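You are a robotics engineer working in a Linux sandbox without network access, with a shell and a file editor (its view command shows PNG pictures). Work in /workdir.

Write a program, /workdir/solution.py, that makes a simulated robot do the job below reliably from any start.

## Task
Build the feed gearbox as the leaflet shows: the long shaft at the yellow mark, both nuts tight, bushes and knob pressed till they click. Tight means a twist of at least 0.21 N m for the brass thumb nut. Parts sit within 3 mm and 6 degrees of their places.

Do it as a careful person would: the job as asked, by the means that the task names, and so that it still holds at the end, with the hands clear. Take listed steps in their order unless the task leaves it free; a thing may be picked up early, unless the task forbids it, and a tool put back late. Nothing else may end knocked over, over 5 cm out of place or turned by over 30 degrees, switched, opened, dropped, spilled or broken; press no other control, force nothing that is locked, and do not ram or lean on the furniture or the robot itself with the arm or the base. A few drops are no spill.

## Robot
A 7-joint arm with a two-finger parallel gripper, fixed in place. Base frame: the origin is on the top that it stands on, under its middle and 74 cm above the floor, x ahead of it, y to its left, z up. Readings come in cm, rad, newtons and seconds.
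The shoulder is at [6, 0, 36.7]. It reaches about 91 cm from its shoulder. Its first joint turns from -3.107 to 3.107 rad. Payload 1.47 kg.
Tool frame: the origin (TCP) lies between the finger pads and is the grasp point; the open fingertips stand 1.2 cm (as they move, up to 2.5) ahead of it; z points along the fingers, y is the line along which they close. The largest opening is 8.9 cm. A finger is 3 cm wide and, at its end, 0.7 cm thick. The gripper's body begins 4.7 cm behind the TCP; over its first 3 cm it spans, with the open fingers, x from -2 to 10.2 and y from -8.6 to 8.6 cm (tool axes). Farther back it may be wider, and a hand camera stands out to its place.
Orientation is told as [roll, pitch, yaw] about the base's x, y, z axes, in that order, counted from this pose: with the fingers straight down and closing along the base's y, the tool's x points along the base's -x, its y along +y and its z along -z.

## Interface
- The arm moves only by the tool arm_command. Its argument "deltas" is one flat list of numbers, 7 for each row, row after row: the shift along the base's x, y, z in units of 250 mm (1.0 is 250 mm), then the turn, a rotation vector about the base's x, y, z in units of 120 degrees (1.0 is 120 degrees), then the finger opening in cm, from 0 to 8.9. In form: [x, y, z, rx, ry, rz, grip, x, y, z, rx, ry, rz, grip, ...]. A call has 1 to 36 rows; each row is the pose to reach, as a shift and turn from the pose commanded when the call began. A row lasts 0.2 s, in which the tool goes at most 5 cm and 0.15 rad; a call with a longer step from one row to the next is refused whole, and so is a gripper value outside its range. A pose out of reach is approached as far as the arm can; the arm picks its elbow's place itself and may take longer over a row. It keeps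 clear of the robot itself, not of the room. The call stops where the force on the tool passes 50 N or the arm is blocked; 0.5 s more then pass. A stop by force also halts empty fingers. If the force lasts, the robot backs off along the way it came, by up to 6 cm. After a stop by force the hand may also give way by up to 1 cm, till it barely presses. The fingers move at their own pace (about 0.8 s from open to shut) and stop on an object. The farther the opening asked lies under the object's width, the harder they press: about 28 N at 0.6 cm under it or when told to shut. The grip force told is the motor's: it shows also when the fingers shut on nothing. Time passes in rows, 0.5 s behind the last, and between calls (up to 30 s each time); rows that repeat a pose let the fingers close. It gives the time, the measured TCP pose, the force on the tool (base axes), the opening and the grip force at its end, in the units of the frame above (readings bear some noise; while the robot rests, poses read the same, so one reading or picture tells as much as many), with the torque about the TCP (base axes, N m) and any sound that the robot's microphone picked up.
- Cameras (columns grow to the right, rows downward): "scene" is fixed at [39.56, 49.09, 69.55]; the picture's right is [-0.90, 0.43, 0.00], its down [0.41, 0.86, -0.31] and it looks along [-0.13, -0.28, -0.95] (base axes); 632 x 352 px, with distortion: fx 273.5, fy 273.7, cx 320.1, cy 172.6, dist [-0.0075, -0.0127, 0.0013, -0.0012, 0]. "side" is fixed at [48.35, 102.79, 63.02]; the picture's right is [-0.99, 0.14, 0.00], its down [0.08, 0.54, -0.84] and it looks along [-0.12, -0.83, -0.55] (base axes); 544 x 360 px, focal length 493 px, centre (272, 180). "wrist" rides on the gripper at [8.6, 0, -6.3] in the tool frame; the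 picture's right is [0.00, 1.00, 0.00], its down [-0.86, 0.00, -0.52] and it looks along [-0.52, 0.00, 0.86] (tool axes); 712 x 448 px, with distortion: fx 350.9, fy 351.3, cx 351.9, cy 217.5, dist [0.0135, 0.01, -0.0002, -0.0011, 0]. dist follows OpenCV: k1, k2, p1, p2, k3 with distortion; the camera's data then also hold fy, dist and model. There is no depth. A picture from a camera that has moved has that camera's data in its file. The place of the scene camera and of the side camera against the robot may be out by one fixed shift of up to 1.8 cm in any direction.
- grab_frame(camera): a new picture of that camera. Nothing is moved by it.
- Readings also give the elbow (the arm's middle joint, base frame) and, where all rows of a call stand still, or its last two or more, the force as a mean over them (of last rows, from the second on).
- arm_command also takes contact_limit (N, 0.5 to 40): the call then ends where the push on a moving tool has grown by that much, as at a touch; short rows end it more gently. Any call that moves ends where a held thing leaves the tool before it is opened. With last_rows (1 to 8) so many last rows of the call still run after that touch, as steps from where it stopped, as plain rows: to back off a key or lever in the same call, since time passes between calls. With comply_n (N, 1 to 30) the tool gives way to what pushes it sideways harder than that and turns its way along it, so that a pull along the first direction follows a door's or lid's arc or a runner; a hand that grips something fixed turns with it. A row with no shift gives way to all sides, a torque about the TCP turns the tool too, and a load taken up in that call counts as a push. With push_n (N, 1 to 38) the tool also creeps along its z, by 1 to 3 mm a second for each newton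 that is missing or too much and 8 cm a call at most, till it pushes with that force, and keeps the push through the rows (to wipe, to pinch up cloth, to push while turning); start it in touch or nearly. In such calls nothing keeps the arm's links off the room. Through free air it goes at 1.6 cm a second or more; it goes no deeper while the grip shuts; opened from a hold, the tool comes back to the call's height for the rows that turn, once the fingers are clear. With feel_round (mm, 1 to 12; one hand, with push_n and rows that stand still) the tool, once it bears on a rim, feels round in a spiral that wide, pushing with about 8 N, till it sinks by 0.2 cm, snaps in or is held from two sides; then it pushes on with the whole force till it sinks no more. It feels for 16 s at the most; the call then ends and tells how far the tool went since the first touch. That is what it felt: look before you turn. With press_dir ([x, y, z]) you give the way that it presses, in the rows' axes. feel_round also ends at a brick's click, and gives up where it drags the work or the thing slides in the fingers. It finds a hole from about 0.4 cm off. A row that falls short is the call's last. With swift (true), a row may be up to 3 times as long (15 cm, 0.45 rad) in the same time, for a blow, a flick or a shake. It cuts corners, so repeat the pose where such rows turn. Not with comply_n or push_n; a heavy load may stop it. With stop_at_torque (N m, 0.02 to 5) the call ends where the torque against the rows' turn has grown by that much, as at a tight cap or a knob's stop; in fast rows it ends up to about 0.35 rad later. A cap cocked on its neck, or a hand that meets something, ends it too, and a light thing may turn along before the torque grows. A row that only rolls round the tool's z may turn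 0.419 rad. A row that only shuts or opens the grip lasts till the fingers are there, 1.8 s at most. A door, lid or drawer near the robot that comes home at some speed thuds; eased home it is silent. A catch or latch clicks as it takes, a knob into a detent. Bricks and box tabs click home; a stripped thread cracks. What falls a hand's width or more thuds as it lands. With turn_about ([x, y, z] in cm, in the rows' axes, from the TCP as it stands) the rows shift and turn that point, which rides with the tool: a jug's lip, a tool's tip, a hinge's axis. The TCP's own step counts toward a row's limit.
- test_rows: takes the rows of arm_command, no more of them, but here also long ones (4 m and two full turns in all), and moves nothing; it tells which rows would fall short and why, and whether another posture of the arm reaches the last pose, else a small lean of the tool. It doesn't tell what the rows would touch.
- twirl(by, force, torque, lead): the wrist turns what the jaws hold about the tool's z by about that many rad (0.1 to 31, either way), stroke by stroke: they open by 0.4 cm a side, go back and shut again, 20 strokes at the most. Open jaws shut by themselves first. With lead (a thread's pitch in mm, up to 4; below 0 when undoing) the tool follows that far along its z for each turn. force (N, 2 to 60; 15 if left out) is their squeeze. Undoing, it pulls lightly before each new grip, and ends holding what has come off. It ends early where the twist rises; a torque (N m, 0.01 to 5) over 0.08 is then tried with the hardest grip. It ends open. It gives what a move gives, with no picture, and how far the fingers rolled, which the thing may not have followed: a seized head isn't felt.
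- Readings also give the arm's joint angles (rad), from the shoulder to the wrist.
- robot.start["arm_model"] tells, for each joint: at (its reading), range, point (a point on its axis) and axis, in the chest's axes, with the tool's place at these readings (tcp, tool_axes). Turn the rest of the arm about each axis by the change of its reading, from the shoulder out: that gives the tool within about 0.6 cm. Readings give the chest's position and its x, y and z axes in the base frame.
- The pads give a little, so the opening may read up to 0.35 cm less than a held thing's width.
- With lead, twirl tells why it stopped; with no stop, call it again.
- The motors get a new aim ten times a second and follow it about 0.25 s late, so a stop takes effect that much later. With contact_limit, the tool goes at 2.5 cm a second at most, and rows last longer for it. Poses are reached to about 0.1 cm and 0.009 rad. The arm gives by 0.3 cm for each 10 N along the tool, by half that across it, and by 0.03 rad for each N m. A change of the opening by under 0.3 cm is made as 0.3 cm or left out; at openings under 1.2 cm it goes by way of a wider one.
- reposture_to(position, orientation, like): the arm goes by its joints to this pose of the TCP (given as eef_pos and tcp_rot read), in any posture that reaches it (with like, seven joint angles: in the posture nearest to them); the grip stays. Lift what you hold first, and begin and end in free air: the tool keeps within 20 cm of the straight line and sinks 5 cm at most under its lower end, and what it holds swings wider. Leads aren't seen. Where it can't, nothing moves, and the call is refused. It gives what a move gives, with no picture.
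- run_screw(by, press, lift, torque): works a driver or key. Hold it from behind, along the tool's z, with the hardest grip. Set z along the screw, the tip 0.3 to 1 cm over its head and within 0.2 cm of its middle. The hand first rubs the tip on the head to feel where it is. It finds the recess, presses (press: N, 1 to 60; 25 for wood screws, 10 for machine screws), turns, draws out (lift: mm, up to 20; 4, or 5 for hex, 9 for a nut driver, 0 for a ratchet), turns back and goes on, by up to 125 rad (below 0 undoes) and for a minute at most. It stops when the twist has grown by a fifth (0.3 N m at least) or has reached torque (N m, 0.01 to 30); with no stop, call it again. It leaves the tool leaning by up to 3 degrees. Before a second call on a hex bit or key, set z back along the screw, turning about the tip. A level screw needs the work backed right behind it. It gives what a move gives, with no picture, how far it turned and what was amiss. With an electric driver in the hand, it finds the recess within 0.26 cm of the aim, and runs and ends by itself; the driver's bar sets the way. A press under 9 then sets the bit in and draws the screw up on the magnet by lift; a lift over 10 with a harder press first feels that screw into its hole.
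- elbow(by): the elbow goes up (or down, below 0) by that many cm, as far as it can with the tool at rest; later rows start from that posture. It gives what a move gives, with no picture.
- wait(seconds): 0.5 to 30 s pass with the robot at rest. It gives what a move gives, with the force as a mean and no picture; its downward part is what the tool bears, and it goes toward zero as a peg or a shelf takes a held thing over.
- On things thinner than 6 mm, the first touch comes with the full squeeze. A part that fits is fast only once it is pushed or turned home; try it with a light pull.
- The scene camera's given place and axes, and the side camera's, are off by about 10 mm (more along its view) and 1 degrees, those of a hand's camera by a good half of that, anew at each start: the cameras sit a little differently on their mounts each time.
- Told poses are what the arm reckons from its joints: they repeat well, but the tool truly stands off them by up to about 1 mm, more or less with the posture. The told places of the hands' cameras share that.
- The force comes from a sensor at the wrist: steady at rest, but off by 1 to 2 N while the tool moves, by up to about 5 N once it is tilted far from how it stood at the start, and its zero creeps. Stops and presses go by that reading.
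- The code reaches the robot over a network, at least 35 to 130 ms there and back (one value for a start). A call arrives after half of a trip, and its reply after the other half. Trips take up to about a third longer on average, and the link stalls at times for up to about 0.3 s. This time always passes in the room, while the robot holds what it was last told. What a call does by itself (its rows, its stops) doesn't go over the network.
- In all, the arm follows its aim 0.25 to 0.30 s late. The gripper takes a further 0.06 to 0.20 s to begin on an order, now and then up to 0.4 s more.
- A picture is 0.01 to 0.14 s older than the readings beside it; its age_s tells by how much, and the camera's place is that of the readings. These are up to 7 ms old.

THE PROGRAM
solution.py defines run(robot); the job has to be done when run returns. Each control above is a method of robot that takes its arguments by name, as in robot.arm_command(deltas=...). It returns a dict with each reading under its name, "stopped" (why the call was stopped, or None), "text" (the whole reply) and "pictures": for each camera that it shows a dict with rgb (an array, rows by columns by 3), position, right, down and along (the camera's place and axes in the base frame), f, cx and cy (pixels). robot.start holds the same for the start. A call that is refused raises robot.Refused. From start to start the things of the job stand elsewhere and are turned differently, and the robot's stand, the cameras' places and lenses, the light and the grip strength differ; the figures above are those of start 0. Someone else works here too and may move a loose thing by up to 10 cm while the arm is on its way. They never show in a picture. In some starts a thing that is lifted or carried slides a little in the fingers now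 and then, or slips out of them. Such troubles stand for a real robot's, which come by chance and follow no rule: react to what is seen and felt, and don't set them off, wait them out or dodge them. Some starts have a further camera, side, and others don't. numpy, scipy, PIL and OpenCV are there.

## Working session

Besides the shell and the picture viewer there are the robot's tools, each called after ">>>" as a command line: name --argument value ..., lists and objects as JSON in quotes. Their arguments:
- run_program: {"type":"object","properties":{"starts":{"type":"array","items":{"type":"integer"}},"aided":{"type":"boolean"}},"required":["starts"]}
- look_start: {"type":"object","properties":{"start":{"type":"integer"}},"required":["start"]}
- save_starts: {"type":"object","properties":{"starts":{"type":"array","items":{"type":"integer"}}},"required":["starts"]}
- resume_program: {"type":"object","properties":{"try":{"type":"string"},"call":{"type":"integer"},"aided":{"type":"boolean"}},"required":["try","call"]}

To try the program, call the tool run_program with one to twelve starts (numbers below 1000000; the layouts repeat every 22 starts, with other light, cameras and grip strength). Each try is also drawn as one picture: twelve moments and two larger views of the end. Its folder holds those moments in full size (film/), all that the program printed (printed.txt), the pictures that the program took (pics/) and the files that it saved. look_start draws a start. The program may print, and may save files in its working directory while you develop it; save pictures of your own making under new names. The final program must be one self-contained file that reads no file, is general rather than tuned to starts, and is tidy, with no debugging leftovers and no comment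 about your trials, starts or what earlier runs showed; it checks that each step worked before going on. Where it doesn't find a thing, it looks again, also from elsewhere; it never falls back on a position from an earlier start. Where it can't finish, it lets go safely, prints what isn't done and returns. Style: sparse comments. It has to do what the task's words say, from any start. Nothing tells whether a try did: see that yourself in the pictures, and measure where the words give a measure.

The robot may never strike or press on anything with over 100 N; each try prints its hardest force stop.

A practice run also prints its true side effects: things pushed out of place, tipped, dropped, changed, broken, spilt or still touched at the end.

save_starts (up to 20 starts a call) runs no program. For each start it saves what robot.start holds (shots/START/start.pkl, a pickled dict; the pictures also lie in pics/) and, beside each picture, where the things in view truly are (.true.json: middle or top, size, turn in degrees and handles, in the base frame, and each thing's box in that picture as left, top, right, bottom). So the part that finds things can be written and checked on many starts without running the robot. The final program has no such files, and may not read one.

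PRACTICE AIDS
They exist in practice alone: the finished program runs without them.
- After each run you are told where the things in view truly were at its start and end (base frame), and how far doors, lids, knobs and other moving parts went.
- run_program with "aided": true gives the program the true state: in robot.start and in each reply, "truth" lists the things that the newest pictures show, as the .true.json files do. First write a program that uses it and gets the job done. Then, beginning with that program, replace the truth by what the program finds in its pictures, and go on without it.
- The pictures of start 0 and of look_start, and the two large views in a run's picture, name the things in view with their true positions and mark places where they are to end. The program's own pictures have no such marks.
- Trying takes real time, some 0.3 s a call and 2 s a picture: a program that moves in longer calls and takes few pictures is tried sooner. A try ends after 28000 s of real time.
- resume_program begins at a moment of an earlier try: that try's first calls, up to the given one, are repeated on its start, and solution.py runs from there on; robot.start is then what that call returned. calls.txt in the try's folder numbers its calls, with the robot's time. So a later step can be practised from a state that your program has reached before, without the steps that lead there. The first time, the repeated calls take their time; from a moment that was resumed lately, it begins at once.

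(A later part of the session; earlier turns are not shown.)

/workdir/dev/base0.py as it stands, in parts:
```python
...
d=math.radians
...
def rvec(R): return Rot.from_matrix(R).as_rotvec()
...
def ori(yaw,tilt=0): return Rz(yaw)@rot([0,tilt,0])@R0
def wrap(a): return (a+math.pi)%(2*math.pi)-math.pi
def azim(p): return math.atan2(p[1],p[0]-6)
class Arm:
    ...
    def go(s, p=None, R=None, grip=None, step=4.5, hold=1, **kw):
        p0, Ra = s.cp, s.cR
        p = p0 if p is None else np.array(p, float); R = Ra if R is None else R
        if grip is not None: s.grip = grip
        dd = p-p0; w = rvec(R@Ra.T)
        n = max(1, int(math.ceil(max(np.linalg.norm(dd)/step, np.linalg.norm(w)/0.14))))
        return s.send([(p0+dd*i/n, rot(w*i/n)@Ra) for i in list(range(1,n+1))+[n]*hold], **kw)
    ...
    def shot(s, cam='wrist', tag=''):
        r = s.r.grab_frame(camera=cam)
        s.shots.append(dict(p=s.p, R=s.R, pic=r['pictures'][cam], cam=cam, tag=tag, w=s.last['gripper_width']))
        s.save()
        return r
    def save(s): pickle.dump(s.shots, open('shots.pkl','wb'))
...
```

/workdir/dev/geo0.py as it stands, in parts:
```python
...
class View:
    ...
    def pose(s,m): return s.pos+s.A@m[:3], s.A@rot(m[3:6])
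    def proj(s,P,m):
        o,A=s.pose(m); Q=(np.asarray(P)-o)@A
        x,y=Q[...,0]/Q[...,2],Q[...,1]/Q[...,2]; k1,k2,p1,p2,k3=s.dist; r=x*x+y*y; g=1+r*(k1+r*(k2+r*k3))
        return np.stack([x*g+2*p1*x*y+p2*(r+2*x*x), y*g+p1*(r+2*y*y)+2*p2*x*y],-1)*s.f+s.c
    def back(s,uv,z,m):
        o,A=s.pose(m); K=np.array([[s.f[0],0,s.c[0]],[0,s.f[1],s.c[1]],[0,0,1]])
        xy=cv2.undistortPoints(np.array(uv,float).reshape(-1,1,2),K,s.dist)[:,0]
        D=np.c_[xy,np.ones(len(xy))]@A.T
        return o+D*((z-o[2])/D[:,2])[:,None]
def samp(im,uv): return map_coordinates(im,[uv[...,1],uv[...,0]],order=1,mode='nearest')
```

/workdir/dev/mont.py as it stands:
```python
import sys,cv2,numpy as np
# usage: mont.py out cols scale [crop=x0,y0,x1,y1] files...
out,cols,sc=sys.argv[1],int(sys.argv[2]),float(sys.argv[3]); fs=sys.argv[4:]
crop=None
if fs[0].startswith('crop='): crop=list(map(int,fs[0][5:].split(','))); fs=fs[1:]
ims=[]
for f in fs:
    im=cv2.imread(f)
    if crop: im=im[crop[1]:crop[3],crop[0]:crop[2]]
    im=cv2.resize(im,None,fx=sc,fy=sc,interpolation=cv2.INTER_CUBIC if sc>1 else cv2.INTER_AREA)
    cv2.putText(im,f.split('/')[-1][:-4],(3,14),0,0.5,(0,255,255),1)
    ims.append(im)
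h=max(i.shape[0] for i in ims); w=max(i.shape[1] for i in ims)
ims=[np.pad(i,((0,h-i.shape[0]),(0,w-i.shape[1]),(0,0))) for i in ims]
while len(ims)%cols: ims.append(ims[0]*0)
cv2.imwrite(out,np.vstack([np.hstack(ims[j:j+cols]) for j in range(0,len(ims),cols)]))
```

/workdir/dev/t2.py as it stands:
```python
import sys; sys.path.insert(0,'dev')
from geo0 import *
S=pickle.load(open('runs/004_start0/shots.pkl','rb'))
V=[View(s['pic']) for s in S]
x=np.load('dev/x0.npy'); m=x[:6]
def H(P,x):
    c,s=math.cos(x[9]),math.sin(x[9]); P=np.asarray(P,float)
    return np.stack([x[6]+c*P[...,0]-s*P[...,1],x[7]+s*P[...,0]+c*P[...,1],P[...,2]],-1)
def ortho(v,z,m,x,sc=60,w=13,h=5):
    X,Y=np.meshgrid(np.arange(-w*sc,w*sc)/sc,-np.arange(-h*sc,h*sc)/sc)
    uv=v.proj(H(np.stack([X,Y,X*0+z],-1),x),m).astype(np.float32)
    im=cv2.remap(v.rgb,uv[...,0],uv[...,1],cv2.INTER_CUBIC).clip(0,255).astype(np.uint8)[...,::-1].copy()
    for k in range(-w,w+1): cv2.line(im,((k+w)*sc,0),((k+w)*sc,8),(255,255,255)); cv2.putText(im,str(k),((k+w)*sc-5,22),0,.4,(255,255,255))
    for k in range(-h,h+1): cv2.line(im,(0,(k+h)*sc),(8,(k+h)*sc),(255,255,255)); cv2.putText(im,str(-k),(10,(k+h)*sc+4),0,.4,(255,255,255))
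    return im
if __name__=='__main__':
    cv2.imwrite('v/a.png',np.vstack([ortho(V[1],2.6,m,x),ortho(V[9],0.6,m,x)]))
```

View /workdir/v/a.png

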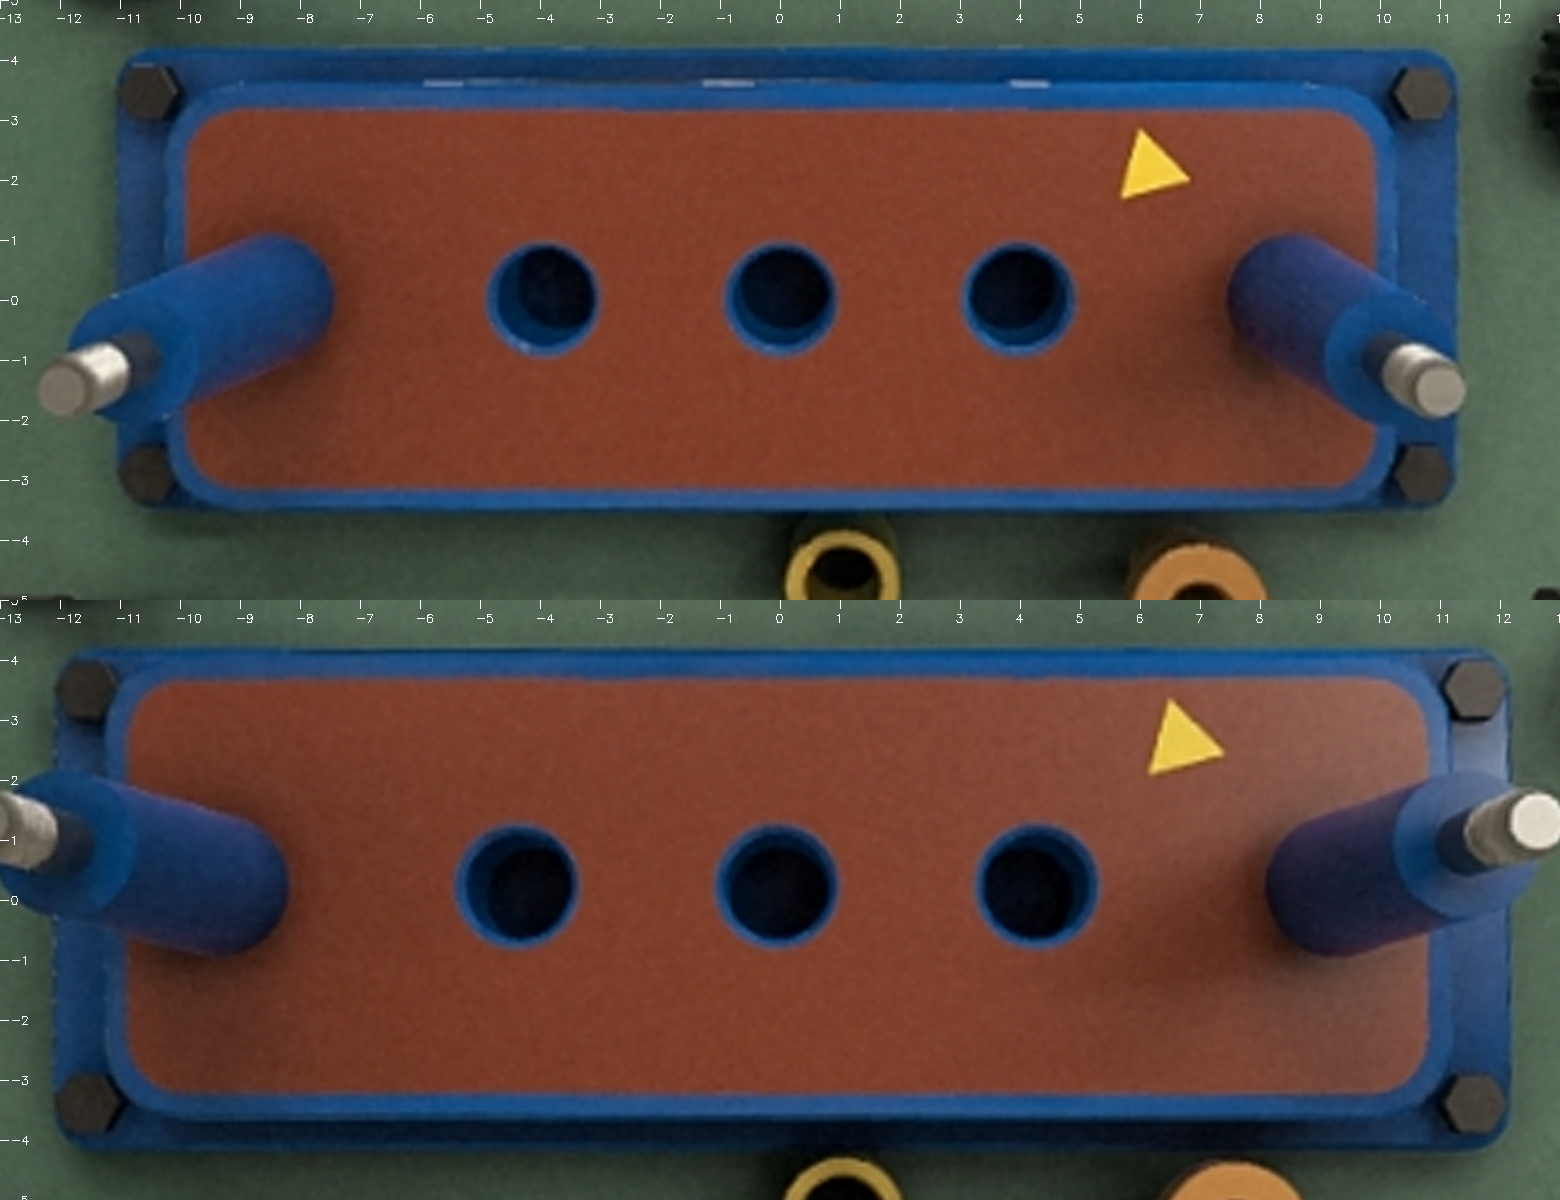

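```bash
cd /workdir; cat > dev/t3.py <<'EOF'
import sys; sys.path.insert(0,'dev')
from t2 import *
from scipy.ndimage import gaussian_filter1d
def model(g):
    sp,rb,L,W=g
    P=[];N=[]
    a=np.linspace(0,2*np.pi,24,endpoint=False); n=np.c_[np.cos(a),np.sin(a)]
    for k in(-1,0,1): P.append(n*rb+[k*sp,0]); N.append(-n)
    for s in (-1,1):
        t=np.linspace(-8.8,8.8,30); P.append(np.c_[t,t*0+s*W]); N.append(np.c_[t*0,t*0+s])
        t=np.linspace(-2.1,2.1,12); P.append(np.c_[t*0+s*L,t]); N.append(np.c_[t*0+s,t*0])
    return np.vstack(P),np.vstack(N)
def meas(v,x,g):
    P,N=model(g); z=np.full((len(P),1),x[8]); m=x[:6]
    uv=v.proj(H(np.c_[P,z],x),m); T=np.c_[-N[:,1],N[:,0]]
    t=v.proj(H(np.c_[P+.01*T,z],x),m)-uv; n=np.c_[t[:,1],-t[:,0]]; n/=np.linalg.norm(n,axis=1)[:,None]
    o=v.proj(H(np.c_[P+.01*N,z],x),m)-uv; n*=np.sign((n*o).sum(1))[:,None]
    s=np.arange(-4,4.01,.25); q=uv[:,None]+n[:,None]*s[None,:,None]
    f=v.rgb[...,0]-v.rgb[...,2]; pr=samp(f,q); gr=-gaussian_filter1d(pr,3,axis=1,order=1)
    k=gr[:,1:-1].argmax(1)+1; i=np.arange(len(k)); a,b,c=gr[i,k-1],gr[i,k],gr[i,k+1]
    off=s[k]+.25*.5*(a-c)/np.minimum(a-2*b+c,-1e-6)
    ok=(pr[:,0]>25)&(pr.min(1)<-15)&(abs(off)<2.5)&(uv>5).all(1)&(uv<[706,442]).all(1)
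    return ok,uv+n*off[:,None],n
for fixsp,freef in[(0,0),(1,0),(0,1),(1,1)]:
    x=np.load('dev/x0.npy')[:10]; g=np.array([3.963,.95,9.92,3.17]); k=np.zeros(3); f0=np.array([350.9,351.3]); c0=np.array([351.9,217.5])
    for it in range(4):
        M=[meas(v,x,g) for v in V[:11]]
        def res(p,split=False):
            x=p[:10]; g=p[10:14].copy()
            P,N=model(g); P=H(np.c_[P,np.full(len(P),x[8])],x); out=[]
            for v,(ok,uv,n) in zip(V,M):
                v.f=f0*(1+p[14]); v.c=c0+p[15:17]
                out.append(((v.proj(P,x[:6])-uv)*n).sum(1)[ok])
            if split: return out
            return np.concatenate(out+[[(g[0]-4)*1e4*fixsp],p[14:17]*1e4*(1-freef)])
        p=least_squares(res,np.r_[x,g,k],loss='soft_l1',f_scale=.3,x_scale='jac').x; x,g,k=p[:10],p[10:14],p[14:]
    print(p.round(4).tolist(), [round(float(np.std(o)),2) for o in res(p,True)])
    for v in V: v.f=f0;v.c=c0
    if not fixsp and not freef: np.save('dev/x1.npy',x)
EOF
python3 dev/t3.py
```

```text
[0.3849, 0.4088, 1.2292, -0.0056, 0.0006, -0.0063, 39.8713, 22.3253, 2.5998, 0.7846, 3.9212, 0.9481, 9.8078, 3.1369, 0.0, 0.0, -0.0] [0.13, 0.16, 0.2, 0.08, 0.25, 0.22, 0.35, 0.3, 0.18, 0.24, 0.12]
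[0.3994, 0.404, 0.7947, -0.0063, 0.0003, -0.006, 39.8665, 22.2991, 2.5932, 0.7843, 4.0, 0.9667, 10.0001, 3.1989, -0.0, 0.0, -0.0] [0.14, 0.15, 0.17, 0.09, 0.24, 0.25, 0.37, 0.32, 0.16, 0.25, 0.12]
[0.3912, 0.4072, 1.2588, -0.0039, 0.0014, -0.0064, 39.8711, 22.3249, 2.6003, 0.7848, 3.9225, 0.9484, 9.8126, 3.138, -0.0016, 0.3789, -0.6252] [0.13, 0.15, 0.2, 0.08, 0.24, 0.23, 0.36, 0.3, 0.18, 0.23, 0.12]
[0.4, 0.4133, 1.1691, 0.0047, 0.0012, -0.0065, 39.8675, 22.3001, 2.5975, 0.7848, 4.0, 0.9671, 10.0034, 3.1998, -0.0165, 0.3146, -3.743] [0.13, 0.14, 0.18, 0.08, 0.23, 0.27, 0.36, 0.31, 0.17, 0.24, 0.11]
```

```bash
cd /workdir; cat > dev/t4.py <<'EOF'
import sys; sys.path.insert(0,'dev')
from t2 import *
m=np.array([0.3994, 0.404, 0.7947, -0.0063, 0.0003, -0.006]); x=np.r_[m,39.8665, 22.2991, 2.6, 0.7843]
def vert(v,c,z0,z1,w=2,sc=75):
    o,A=v.pose(m); dd=np.array(c)-o[:2]; dd/=np.linalg.norm(dd); t=np.array([dd[1],-dd[0]])
    X,Z=np.meshgrid(np.arange(-w*sc,w*sc)/sc,z1-np.arange(0,int((z1-z0)*sc))/sc)
    uv=v.proj(np.stack([c[0]+X*t[0],c[1]+X*t[1],Z],-1),m).astype(np.float32)
    im=(255*(cv2.remap(v.rgb,uv[...,0],uv[...,1],cv2.INTER_CUBIC).clip(0,255)/255)**.7).astype(np.uint8)[...,::-1].copy()
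    for k in np.arange(z0,z1,.5):
        y=int((z1-k)*sc); cv2.line(im,(0,y),(im.shape[1],y),(255,255,0) if k%1==0 else (120,120,0)); cv2.putText(im,str(k),(2,y-2),0,.4,(255,255,255))
    for k in np.arange(-w,w,.5): xx=int((k+w)*sc); cv2.line(im,(xx,0),(xx,10),(255,255,255))
    cv2.line(im,(w*sc,0),(w*sc,im.shape[0]),(0,0,255))
    return im
if __name__=='__main__':
    post=H([8.5,0,0],x)[:2]; post2=H([-8.5,0,0],x)[:2]
    ims=[vert(V[2],post,-1,11),vert(V[5],post2,-1,11),vert(V[11],[62.2,33.24],-1,11),vert(V[11],[58.8,29.85],-1,11),vert(V[13],[57.7,38.2],-1,11)]
    cv2.imwrite('v/a.png',np.hstack(ims))
EOF
python3 dev/t4.py
```

```text
(no output)
```

View /workdir/v/a.png

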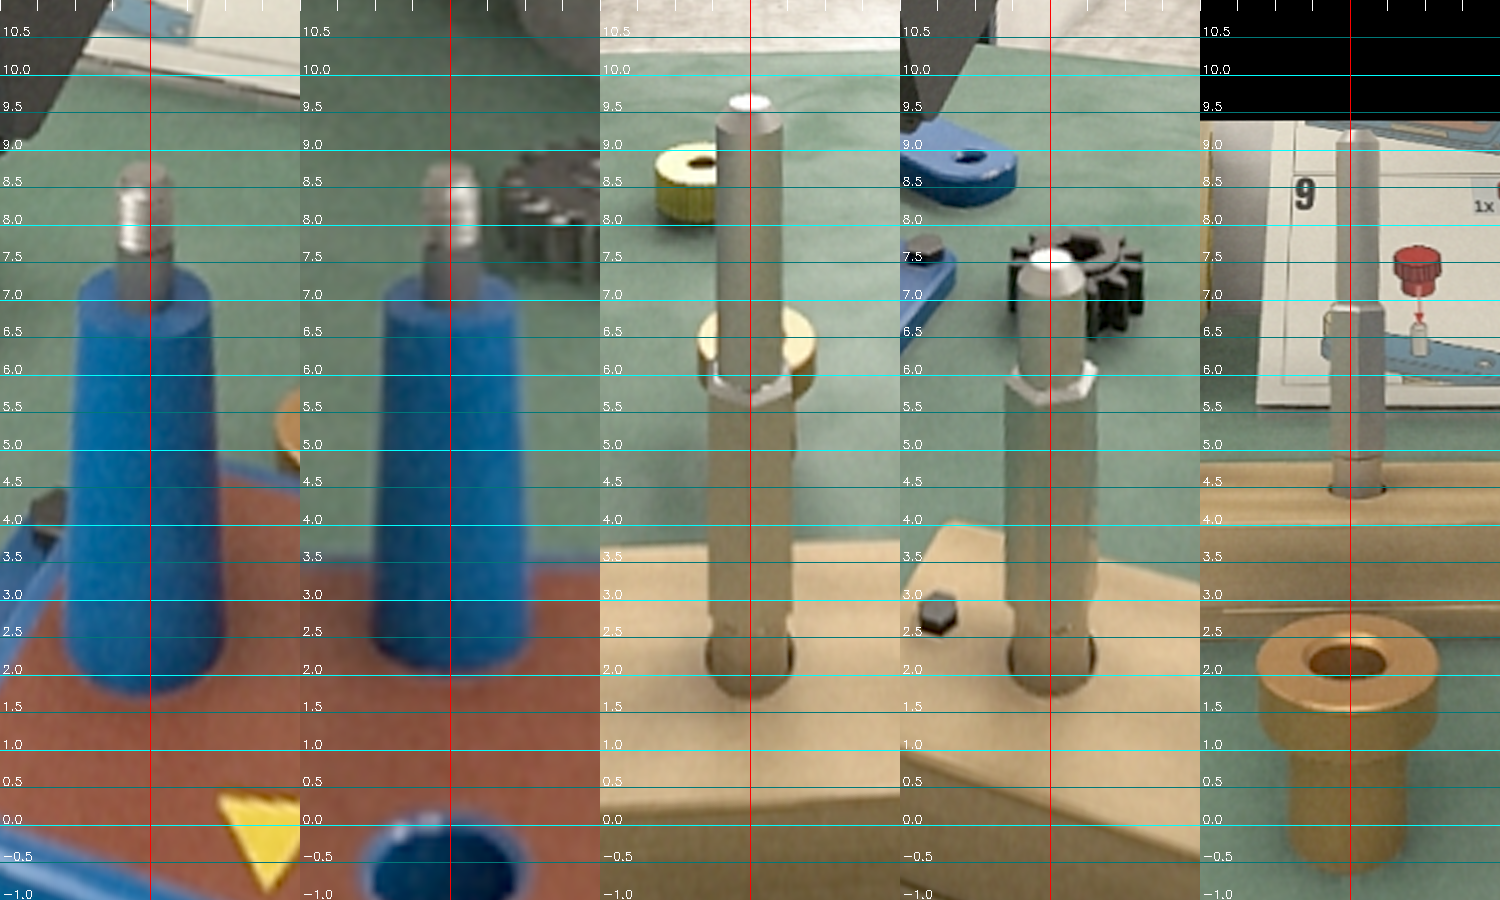

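```bash
cd /workdir; cat > dev/t5.py <<'EOF'
import sys; sys.path.insert(0,'dev')
from t4 import *
def finger(i,side,sc=60):
    s=S[i]; v=V[i]; w=s['w']
    X,Z=np.meshgrid(np.arange(-3*sc,3*sc)/sc,np.arange(-4*sc,4*sc)/sc)
    P=np.stack([X,X*0+side*w/2,Z],-1)@s['R'].T+s['p']
    uv=v.proj(P,m).astype(np.float32)
    im=(255*(cv2.remap(v.rgb,uv[...,0],uv[...,1],cv2.INTER_CUBIC).clip(0,255)/255)**.5).astype(np.uint8)[...,::-1].copy()
    for k in range(-3,4): cv2.line(im,(0,(k+4)*sc),(6*sc,(k+4)*sc),(255,255,0)); cv2.putText(im,str(k),(2,(k+4)*sc-2),0,.4,(255,255,255)); cv2.line(im,((k+3)*sc,0),((k+3)*sc,8*sc),(255,255,0))
    return im
a=np.hstack([finger(20,1),finger(20,-1),finger(21,1),finger(22,1)])
b=np.hstack([(255*(V[i].rgb[208:448,172:532,::-1]/255)**.6).astype(np.uint8) for i in (22,23)]); b=cv2.resize(b,None,fx=2,fy=2,interpolation=cv2.INTER_CUBIC)
cv2.imwrite('v/a.png',np.vstack([a,b]))
s=S[20]; print((V[20].pos-s['p'])@s['R'], s['R'].T@V[20].A)
EOF
python3 dev/t5.py
```

```text
[ 8.58577279 -0.01405677 -6.33716877] [[ 1.26148748e-04 -8.56389533e-01 -5.16330274e-01]
 [ 9.99999972e-01  4.62019070e-06  2.36654846e-04]
 [-2.00283189e-04 -5.16330289e-01  8.56389510e-01]]
```

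View /workdir/v/a.png

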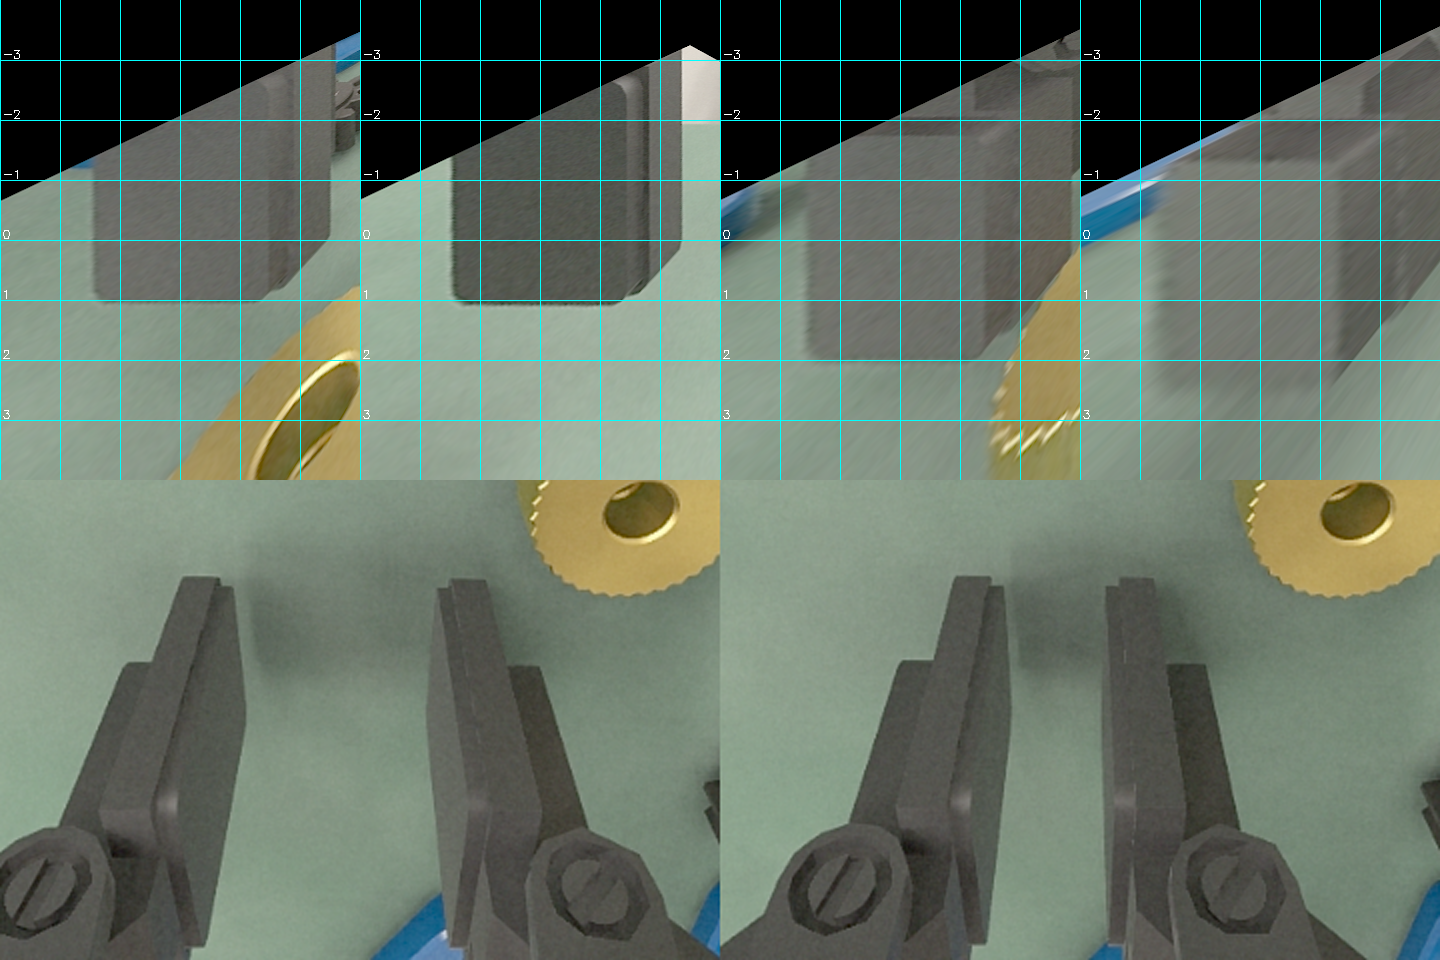

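```bash
cd /workdir; cat > dev/t6.py <<'EOF'
import sys; sys.path.insert(0,'dev')
from geo0 import *
s=pickle.load(open('shots/0/start.pkl','rb'))
v=View(s['pictures']['side']); z=np.zeros(6)
print(v.back(np.array([[850,247],[960,418],[1275,390],[965,293],[1213,367]])/2.5,10,z).round(1))
v=View(s['pictures']['scene'])
print(v.back(np.array([[388,17],[460,141],[510,8],[445,56]])*.8,10,z).round(1))
for i in (4,8,12,15):
    s=pickle.load(open(f'shots/{i}/start.pkl','rb'))
    print({k:np.round(s['arm_model'][k],2).tolist() for k in ('at','point','axis','tcp')})
v=View(pickle.load(open('shots/4/start.pkl','rb'))['pictures']['scene'])
print(v.back(np.array([[361,1015-880],[442,1121-880],[546,1063-880],[440,977-880],[418,1042-880],[521,1057-880]])*.8,10,z).round(1))
EOF
python3 dev/t6.py; python3 dev/mont.py v/a.png 3 1 shots/{4,8,12,15,18,19}/pics/000_side.png
```

```text
[[ 13.5 -13.2  10. ]
 [ 13.4  21.2  10. ]
 [-14.6  20.7  10. ]
 [  5.2  -1.   10. ]
 [-11.3  16.3  10. ]]
[[ 13.4 -12.1  10. ]
 [ 14.   22.9  10. ]
 [-13.2  -2.6  10. ]
 [  6.9   3.2  10. ]]
{'at': [1.58, -0.78, -1.12, 2.15, -0.69, 1.44, -2.43], 'point': [[6.0, 0.0, 0.0], [6.0, 0.0, 0.0], [6.12, -20.56, 20.87], [10.84, -18.91, 22.48], [40.38, 0.04, 23.85], [40.38, 0.04, 23.85], [46.13, 5.0, 14.15]], 'axis': [[0.0, 0.0, 1.0], [-1.0, -0.01, 0.0], [0.0, -0.7, 0.71], [-0.44, 0.64, 0.63], [0.75, 0.65, -0.13], [-0.65, 0.76, -0.0], [-0.0, -0.0, -1.0]], 'tcp': [46.13, 4.99, -0.83]}
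{'at': [-1.81, -0.95, 1.28, 2.27, 0.92, 1.37, 2.17], 'point': [[6.0, 0.0, 0.0], [6.0, 0.0, 0.0], [11.66, 23.11, 17.1], [16.34, 21.07, 18.32], [40.97, -3.87, 16.14], [40.97, -3.87, 16.14], [45.28, -10.13, 6.45]], 'axis': [[0.0, 0.0, 1.0], [0.97, -0.24, 0.0], [0.19, 0.79, 0.58], [0.41, 0.47, -0.78], [0.56, -0.81, -0.2], [0.82, 0.57, -0.0], [-0.0, -0.0, -1.0]], 'tcp': [45.28, -10.15, -8.53]}
{'at': [0.93, -0.34, -0.53, 2.35, -0.19, 1.1, -2.63], 'point': [[6.0, 0.0, 0.0], [6.0, 0.0, 0.0], [0.23, -7.76, 27.66], [4.92, -5.93, 29.15], [35.25, 9.36, 20.23], [35.25, 9.36, 20.23], [41.88, 13.07, 10.52]], 'axis': [[0.0, 0.0, 1.0], [-0.8, 0.6, 0.0], [-0.2, -0.26, 0.94], [-0.4, 0.9, 0.17], [0.78, 0.43, -0.46], [-0.49, 0.87, -0.0], [-0.0, -0.0, -1.0]], 'tcp': [41.88, 13.07, -4.46]}
{'at': [-0.94, -0.22, 0.48, 2.27, 0.12, 1.07, 2.62], 'point': [[6.0, 0.0, 0.0], [6.0, 0.0, 0.0], [2.24, 5.15, 28.6], [6.89, 2.93, 29.61], [36.6, -13.11, 19.97], [36.6, -13.11, 19.97], [43.18, -16.9, 10.26]], 'axis': [[0.0, 0.0, 1.0], [0.81, 0.59, 0.0], [-0.13, 0.18, 0.98], [0.45, 0.89, -0.1], [0.76, -0.44, -0.48], [0.5, 0.87, -0.0], [-0.0, -0.0, -1.0]], 'tcp': [43.17, -16.9, -4.72]}
[[ 12.4 -10.7  10. ]
 [ 13.4  23.6  10. ]
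 [-14.4  24.1  10. ]
 [-12.3 -12.1  10. ]
 [  5.7   4.   10. ]
 [-11.   19.9  10. ]]
```

View /workdir/v/a.png

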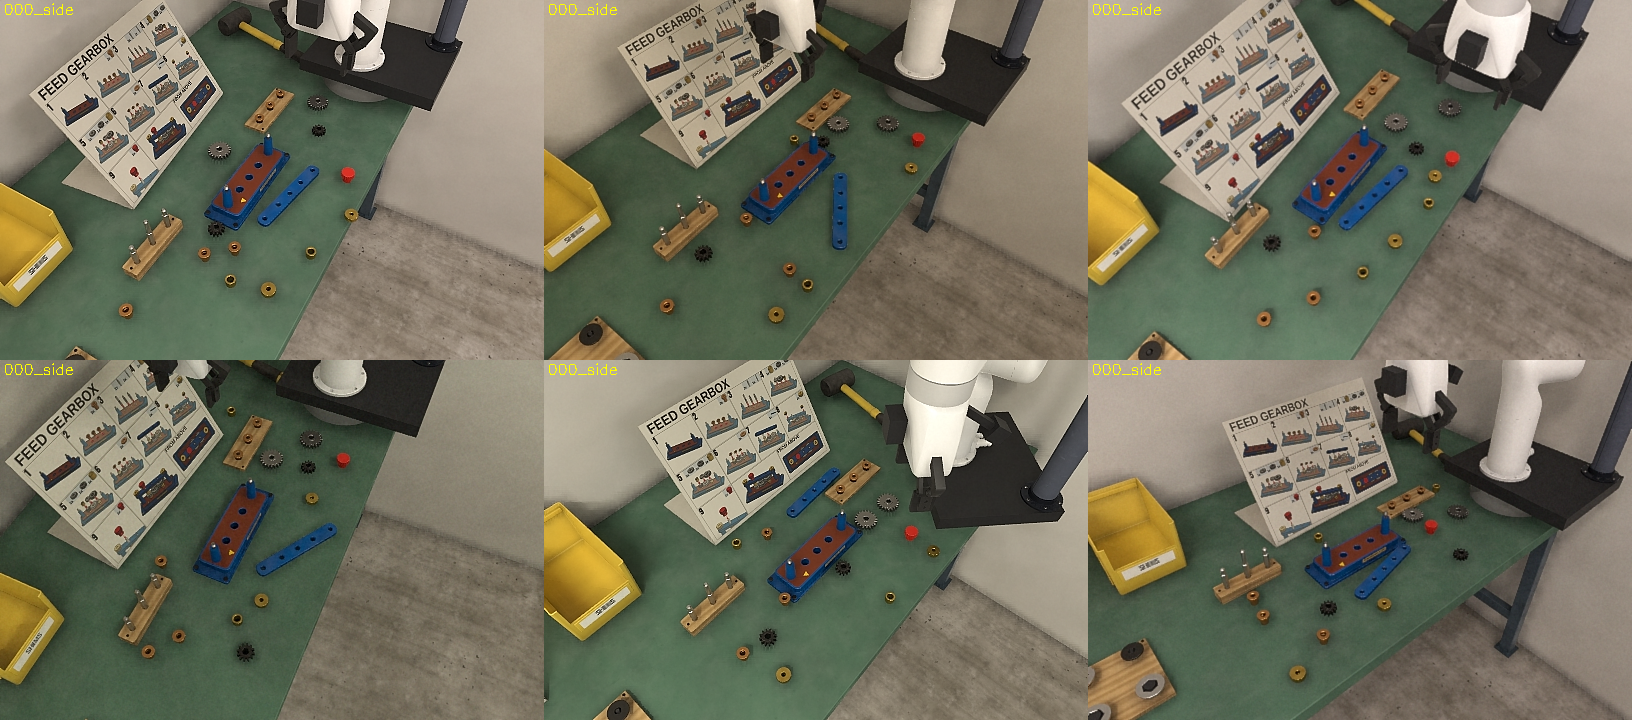

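```bash
cd /workdir; cat > dev/t7.py <<'EOF'
import sys; sys.path.insert(0,'dev')
from geo0 import *
R0=np.diag([-1.,1,-1])
def g(i,cam,plane,sc=16):
    s=pickle.load(open(f'shots/{i}/start.pkl','rb')); v=View(s['pictures'][cam]); p=np.array(s['eef_pos'])
    X,Z=np.meshgrid(np.arange(-13*sc,13*sc)/sc,np.arange(-28*sc,4*sc)/sc)
    P=(np.stack([X,X*0,Z],-1) if plane=='x' else np.stack([X*0,X,Z],-1))@R0.T+p
    uv=v.proj(P,np.zeros(6)).astype(np.float32)
    im=(255*(cv2.remap(v.rgb,uv[...,0],uv[...,1],cv2.INTER_CUBIC).clip(0,255)/255)**.7).astype(np.uint8)[...,::-1].copy()
    for k in range(-28,4,4): cv2.line(im,(0,(k+28)*sc),(26*sc,(k+28)*sc),(255,255,0)); cv2.putText(im,str(k),(2,(k+28)*sc-2),0,.4,(0,0,255))
    for k in range(-12,13,4): cv2.line(im,((k+13)*sc,0),((k+13)*sc,32*sc),(255,255,0)); cv2.putText(im,str(k),((k+13)*sc,12),0,.4,(0,0,255))
    print(i,cam,((v.pos-p)@R0).round(0))
    return im
cv2.imwrite('v/a.png',np.vstack([np.hstack([g(3,'scene','x'),g(1,'scene','x'),g(0,'side','x'),g(16,'scene','x')]),np.hstack([g(5,'scene','y'),g(2,'scene','y'),g(4,'side','y'),g(12,'side','y')])]))
EOF
python3 dev/t7.py
```

```text
3 scene [ 14.  48. -20.]
1 scene [ -9.  29. -26.]
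0 side [-38.  67. -34.]
16 scene [ 23.  56. -24.]
5 scene [ 34.  27. -21.]
2 scene [-29.  15. -23.]
4 side [-57.  23. -42.]
12 side [-53.  15. -51.]
```

View /workdir/v/a.png

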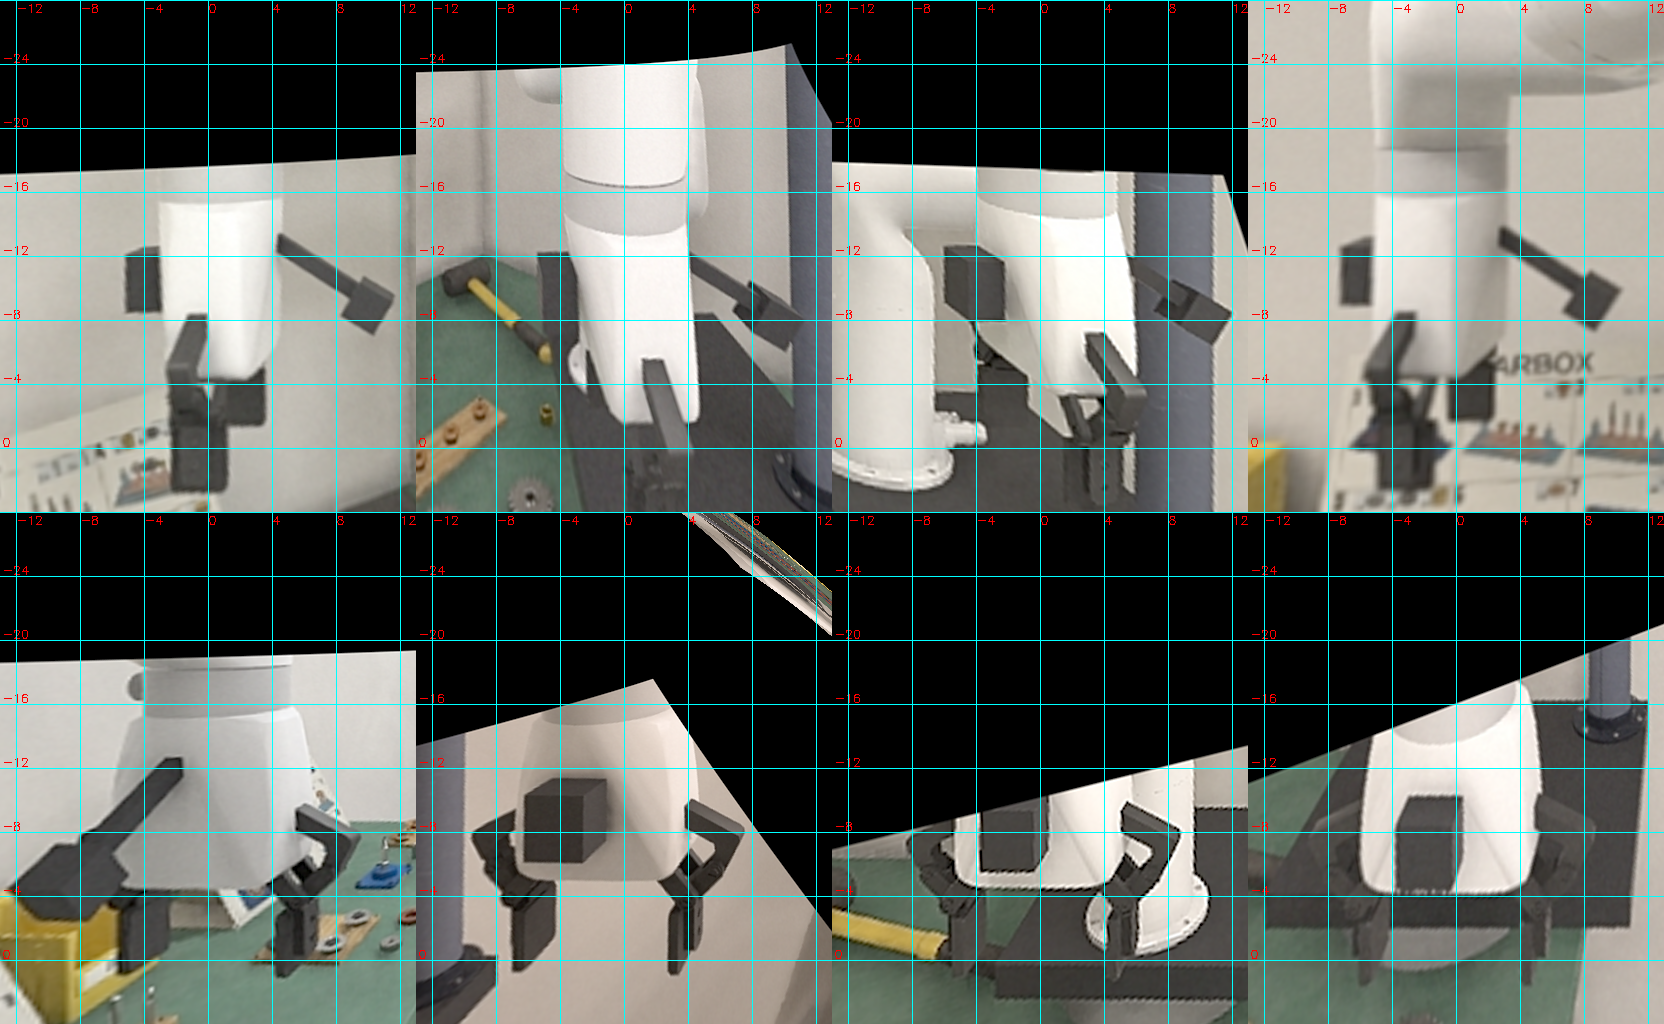

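```bash
cd /workdir && cat >> dev/base0.py <<'EOF'
class Kin:
    def __init__(s, start):
        m=start['arm_model']; s.at=np.array(m['at']); s.lim=np.array(m['range']); o=np.array(start['chest position'],float)
        s.pt=np.array(m['point'])+o; s.ax=np.array(m['axis'],float); s.ax/=np.linalg.norm(s.ax,axis=1)[:,None]
        s.tcp=np.array(m['tcp'])+o; s.Rt=np.array(m['tool_axes'],float).T
    def fk(s,q):
        R=np.eye(3); t=np.zeros(3); pts=[]; axs=[]
        for p,a,r in zip(s.pt,s.ax,Rot.from_rotvec(s.ax*(q-s.at)[:,None]).as_matrix()):
            pts.append(R@p+t); axs.append(R@a); t=t+R@(p-r@p); R=R@r
        return R@s.tcp+t, R@s.Rt, np.array(pts), np.array(axs)
    def ik(s,p,R):
        f=p-24.7*R[:,2]; az=azim(f); yaw=math.atan2(-R[0,1],R[1,1])
        q=np.array([az,.4,0,2.0,0,.8,wrap(az-yaw-math.pi)])
        W=np.array([0,0,3,0,.1,0,0])
        for i in range(60):
            t,Rt,pts,axs=s.fk(q); e=np.r_[(p-t)/20,rvec(R@Rt.T)]
            J=np.r_[np.cross(axs,t-pts).T/20,axs.T]
            dq=np.linalg.solve(J.T@J+np.diag(W**2)*1e-4+np.eye(7)*1e-4,J.T@e-1e-4*W**2*q)
            q=q+dq*min(1,.4/(abs(dq).max()+1e-9))
            if abs(dq).max()<1e-3: break
        q[6]=wrap(q[6])
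        return q, np.linalg.norm(e)
def rpy(R): return [float(v) for v in Rot.from_matrix(R@R0).as_euler('xyz')]
def tipz(w): return 1.25+math.sqrt(5.5**2-(3.5465-(8.9-w)/2)**2)-4.204
def brief(r): return ' | '.join(l for l in r['text'].split('\n') if not l.startswith(('chest','elbow','joint angles','joints allow','tcp_rot','hardest')))
class Arm2(Arm):
    def __init__(s,robot): super().__init__(robot); s.k=Kin(robot.start) if 'arm_model' in robot.start else Kin(pickle.load(open('/workdir/shots/0/start.pkl','rb')))
    def jump(s,p,R):
        p=np.array(p,float); q,e=s.k.ik(p,R); t0=s.last.get('clock',0)
        s.last=s.r.reposture_to(position=[float(v) for v in p],orientation=rpy(R),like=[float(v) for v in q])
        s.cp,s.cR=p,R
        print('jump',p.round(2),'ik',q.round(2),round(e,3),'got',s.last['joint angles'],'err',(s.p-p).round(2),rvec(s.R@R.T).round(3),'t',round(s.last['clock']-t0,1),s.last['stopped'])
    def fingers(s,w,n=5):
        s.grip=w; s.last=s.r.arm_command(deltas=[0,0,0,0,0,0,w]*n); print('fingers',w,brief(s.last))
    def still(s,n=3,**kw):
        s.last=s.r.arm_command(deltas=[0,0,0,0,0,0,s.grip]*n,**kw); print('still',kw,brief(s.last))
        if kw: s.cp,s.cR=s.p,s.R
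HX=(39.8665, 22.2991, 0.7843)
def HP(u,v,z): return np.array([HX[0]+u*math.cos(HX[2])-v*math.sin(HX[2]),HX[1]+u*math.sin(HX[2])+v*math.cos(HX[2]),z])
EOF
cat dev/base0.py > solution.py && cat >> solution.py <<'EOF'
def run(robot):
    a = Arm2(robot)
    R=ori(d(-135)); T=tipz(2.4)
    a.jump([57.68,38.25,16],R); a.fingers(3.6)
    a.go([57.68,38.25,1.65+T]); a.shot(); a.fingers(0); a.shot()
    a.go([57.68,38.25,14]); 
    R=ori(d(135))
    a.jump(HP(4,0,14),R)
    a.go(HP(4,0,2.6+.5+1.65+T)); a.shot()
    for z in np.arange(2.6,0.6,-.15):
        a.go(HP(4,0,z+1.65+T),hold=3); print(round(z,2),brief(a.last))
        if abs(a.last['force'][2])>38: break
    a.shot()
    a.fingers(3.4); a.go(a.cp+[0,0,3]); a.shot()
    a.fingers(0); a.go(HP(4,0,4.4+2.42)); 
    for z in np.arange(4.0,2.4,-.15):
        a.go(HP(4,0,z+2.42),hold=3); print(round(z,2),brief(a.last))
        if abs(a.last['force'][2])>35: break
    a.go(a.cp+[0,0,8])
    a.fingers(8.9)
    for p,R in [([18.2,5.5,16],ori(d(-156),d(20))),([15,-4.2,14],ori(d(155),d(30))),([68.9,46.2,12],ori(d(-144),d(-25)))]:
        try: a.jump(p,R); a.go(a.cp-[0,0,5]); a.shot(); a.go(a.cp+[0,0,5])
        except robot.Refused as e: print(e)
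EOF
python3 - <<'EOF'
import sys; sys.path.insert(0,'/workdir/dev')
from base0 import *
k=Kin(pickle.load(open('/workdir/shots/0/start.pkl','rb')))
for p,R in [([18.2,5.5,16],ori(d(-156),d(20))),([18.2,5.5,16],ori(d(-156),d(-20))),([15,-4.2,14],ori(d(155),d(-30))),([68.9,46.2,12],ori(d(-144),d(25))),([68.9,46.2,3],ori(d(-144),d(25)))]:
    print(R[:,2].round(2),k.ik(np.array(p),R))
EOF
```

```text
[ 0.31  0.14 -0.94] (array([ 4.32655515e-01, -1.64458204e+00, -3.13044820e-03,  3.57826021e+00,
       -4.59277934e-03,  8.79857560e-01,  1.20761276e-02]), np.float64(0.358370453250941))
[-0.31 -0.14 -0.94] (array([ 4.21855990e-01, -6.25279285e-01, -7.49434254e-07,  3.08611205e+00,
        1.14892980e-03,  1.02970344e+00,  2.16924693e-03]), np.float64(1.735729947637944e-05))
[-0.45  0.21 -0.87] (array([-4.36576170e-01, -4.33971807e-01, -1.94700015e-07,  3.07453643e+00,
       -1.77258888e-04,  1.02450554e+00, -1.57963697e-04]), np.float64(0.0007026275420717947))
[ 0.34  0.25 -0.91] (array([ 6.33864833e-01,  1.10446049e+00, -1.94648694e-05,  1.09932410e+00,
       -4.56617841e-03,  5.01365062e-01,  9.04362132e-03]), np.float64(2.3563467894561892e-05))
[ 0.34  0.25 -0.91] (array([ 6.33771367e-01,  1.32905606e+00, -2.41044639e-05,  9.51625479e-01,
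       -5.23279936e-03,  4.24468743e-01,  9.75534891e-03]), np.float64(5.709515389143907e-06))
```

```bash
cd /workdir && sed -i 's/ori(d(-156),d(20))/ori(d(-156),d(-25))/; s/ori(d(155),d(30))/ori(d(155),d(-35))/; s/ori(d(-144),d(-25))/ori(d(-144),d(25))/' solution.py
```

```text
(no output)
```

>>> run_program --starts '[0]' --aided true

```text
start 0: the program ran to its end; ended at 75 s after 55 calls; force stops 1, the hardest at 54 N; side effects: none; picture: runs/005_start0/film.png
truly, at the start (base frame, cm): long gear shaft middle [62.2, 33.2, 5.1], turned -135.0 degrees; shaft washer middle [32.5, 3.5, 2.1], turned -135.0 degrees; short gear shaft middle [65.6, 36.6, 4.0], turned -135.0 degrees; shaft washer middle [28.6, -0.3, 2.1], turned -135.0 degrees; short gear shaft middle [58.8, 29.9, 4.0], turned -135.0 degrees; shaft washer middle [24.7, -4.2, 2.1], turned -135.0 degrees; small gear middle [26.5, 18.8, 0.8], turned -117.0 degrees; large gear middle [18.2, 5.5, 0.8], turned -172.0 degrees; small gear middle [48.3, 35.8, 0.8], turned 136.0 degrees; large gear middle [37.9, 7.8, 0.8], turned -36.0 degrees; gear spacer middle [44.4, 19.3, 0.8], turned -43.0 degrees; gear spacer middle [54.4, 17.6, 0.8], turned 134.0 degrees; gear bridge middle [32.4, 33.4, 0.5], turned -162.0 degrees; flanged bush middle [68.9, 46.2, 1.2], turned 105.0 degrees; flanged bush middle [57.7, 38.2, 1.2], turned -163.0 degrees; flanged bush middle [48.9, 23.5, 1.2], turned 72.0 degrees
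truly, at the end (base frame, cm): long gear shaft middle [62.5, 33.1, 5.1], turned -136.0 degrees; shaft washer middle [32.5, 3.5, 2.1], turned -135.0 degrees; short gear shaft middle [65.6, 36.6, 4.0], turned -135.0 degrees; shaft washer middle [28.6, -0.3, 2.1], turned -135.0 degrees; short gear shaft middle [58.8, 29.9, 4.0], turned -135.0 degrees; shaft washer middle [24.7, -4.2, 2.1], turned -135.0 degrees; small gear middle [26.5, 18.8, 0.8], turned -117.0 degrees; large gear middle [18.2, 5.5, 0.8], turned -172.0 degrees; small gear middle [48.3, 35.8, 0.8], turned 136.0 degrees; large gear middle [37.9, 7.8, 0.8], turned -36.0 degrees; gear spacer middle [44.4, 19.3, 0.8], turned -43.0 degrees; gear spacer middle [54.4, 17.6, 0.8], turned 134.0 degrees; gear bridge middle [32.4, 33.4, 0.5], turned -162.0 degrees; flanged bush middle [68.9, 46.2, 1.2], turned 105.0 degrees; flanged bush middle [42.8, 25.1, 2.2], turned 107.0 degrees; flanged bush middle [48.9, 23.5, 1.2], turned 72.0 degrees
.02] | gripper_width: 0.0 | grip_force: 22.4 | stops so far: 1, the hardest at 54 N | stopped in row 3: the force on the tool passed its limit at 54 N (the readings are from after the stop); the commanded pose is now the measured one
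go [42.65 25.11 13.76] err [ 0.06  0.09 -0.09] [ 0.003 -0.003  0.   ] F [-0.1, -0.1, -0.1] w 0.0 q [0.63, 0.26, -0.028, 2.339, 0.016, 0.541, 1.374] None
fingers 8.9 clock: 58.7 | eef_pos: [42.72, 25.21, 13.67] | force: [0.0, 0.0, -0.1] | mean force: [0.0, -0.03, -0.04] | wrist_torque: [0.0, 0.0, -0.01] | gripper_width: 8.87 | grip_force: 0.0 | stops so far: 1, the hardest at 54 N
jump [18.2  5.5 16. ] ik [ 0.42 -0.49 -0.    3.02  0.    1.05  0.  ] 0.0 got [0.419, -0.497, 0.007, 3.019, 0.005, 1.052, 0.005] err [-0.05  0.02 -0.01] [-0.001 -0.004 -0.002] t 2.4 None
go [18.2  5.5 11. ] err [-0.06  0.05  0.  ] [-0.003 -0.    -0.002] F [0.1, 0.0, 0.4] w 8.87 q [0.417, -0.234, 0.01, 3.04, 0.005, 0.77, 0.005] None
go [18.2  5.5 16. ] err [-0.03  0.01 -0.04] [-0.002 -0.005 -0.003] F [0.2, 0.2, -0.1] w 8.87 q [0.415, -0.497, 0.01, 3.019, 0.007, 1.052, 0.003] None
jump [15.  -4.2 14. ] ik [-0.44 -0.3  -0.    3.   -0.    1.05 -0.  ] 0.0 got [-0.428, -0.305, -0.012, 3.005, -0.005, 1.052, 0.005] err [ 0.01 -0.02  0.01] [-0.001 -0.    -0.002] t 1.8 None
go [15.  -4.2  9. ] err [-0.05  0.01  3.34] [-0.003  0.     0.001] F [0.0, -0.2, -0.4] w 8.87 q [-0.424, -0.218, -0.012, 3.009, -0.005, 0.962, 0.005] None
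     clock: 66.2 | eef_pos: [14.95, -4.19, 12.34] | tcp_rot: [0.003, -0.61, 2.705] | force: [0.0, -0.2, -0.4] | wrist_torque: [0.04, 0.02, 0.0] | gripper_width: 8.87 | grip_force: 0.1 | out of reach, approached as far as the arm can: row 1 (row 1: the arm would meet the robot's body; short by 0.8 cm and 0.0 rad) | joints allow a turn about the tool's z of: [0.349, 0.0] | stops so far: 1, the hardest at 54 N
go [14.95 -4.19 17.34] err [ 0.02 -0.01 -0.01] [-0.001 -0.001  0.001] F [0.4, -0.4, -0.7] w 8.87 q [-0.422, -0.466, -0.014, 2.986, -0.007, 1.23, 0.007] None
jump [68.9 46.2 12. ] ik [ 0.63  1.1  -0.    1.1  -0.    0.5   0.01] 0.0 got [0.625, 1.103, 0.014, 1.103, -0.03, 0.496, 0.024] err [ 0.04 -0.05  0.04] [ 0.002 -0.003 -0.002] t 3.7 None
go [68.9 46.2  7. ] err [ 0.01 -0.03  0.06] [ 0.001 -0.004 -0.003] F [0.1, -0.3, -0.3] w 8.87 q [0.625, 1.216, 0.014, 1.045, -0.031, 0.442, 0.026] None
go [68.9 46.2 12. ] err [-0.04  0.   -0.04] [ 0.002 -0.003 -0.002] F [0.4, -0.4, -0.1] w 8.87 q [0.625, 1.101, 0.016, 1.11, -0.033, 0.492, 0.028] None
```

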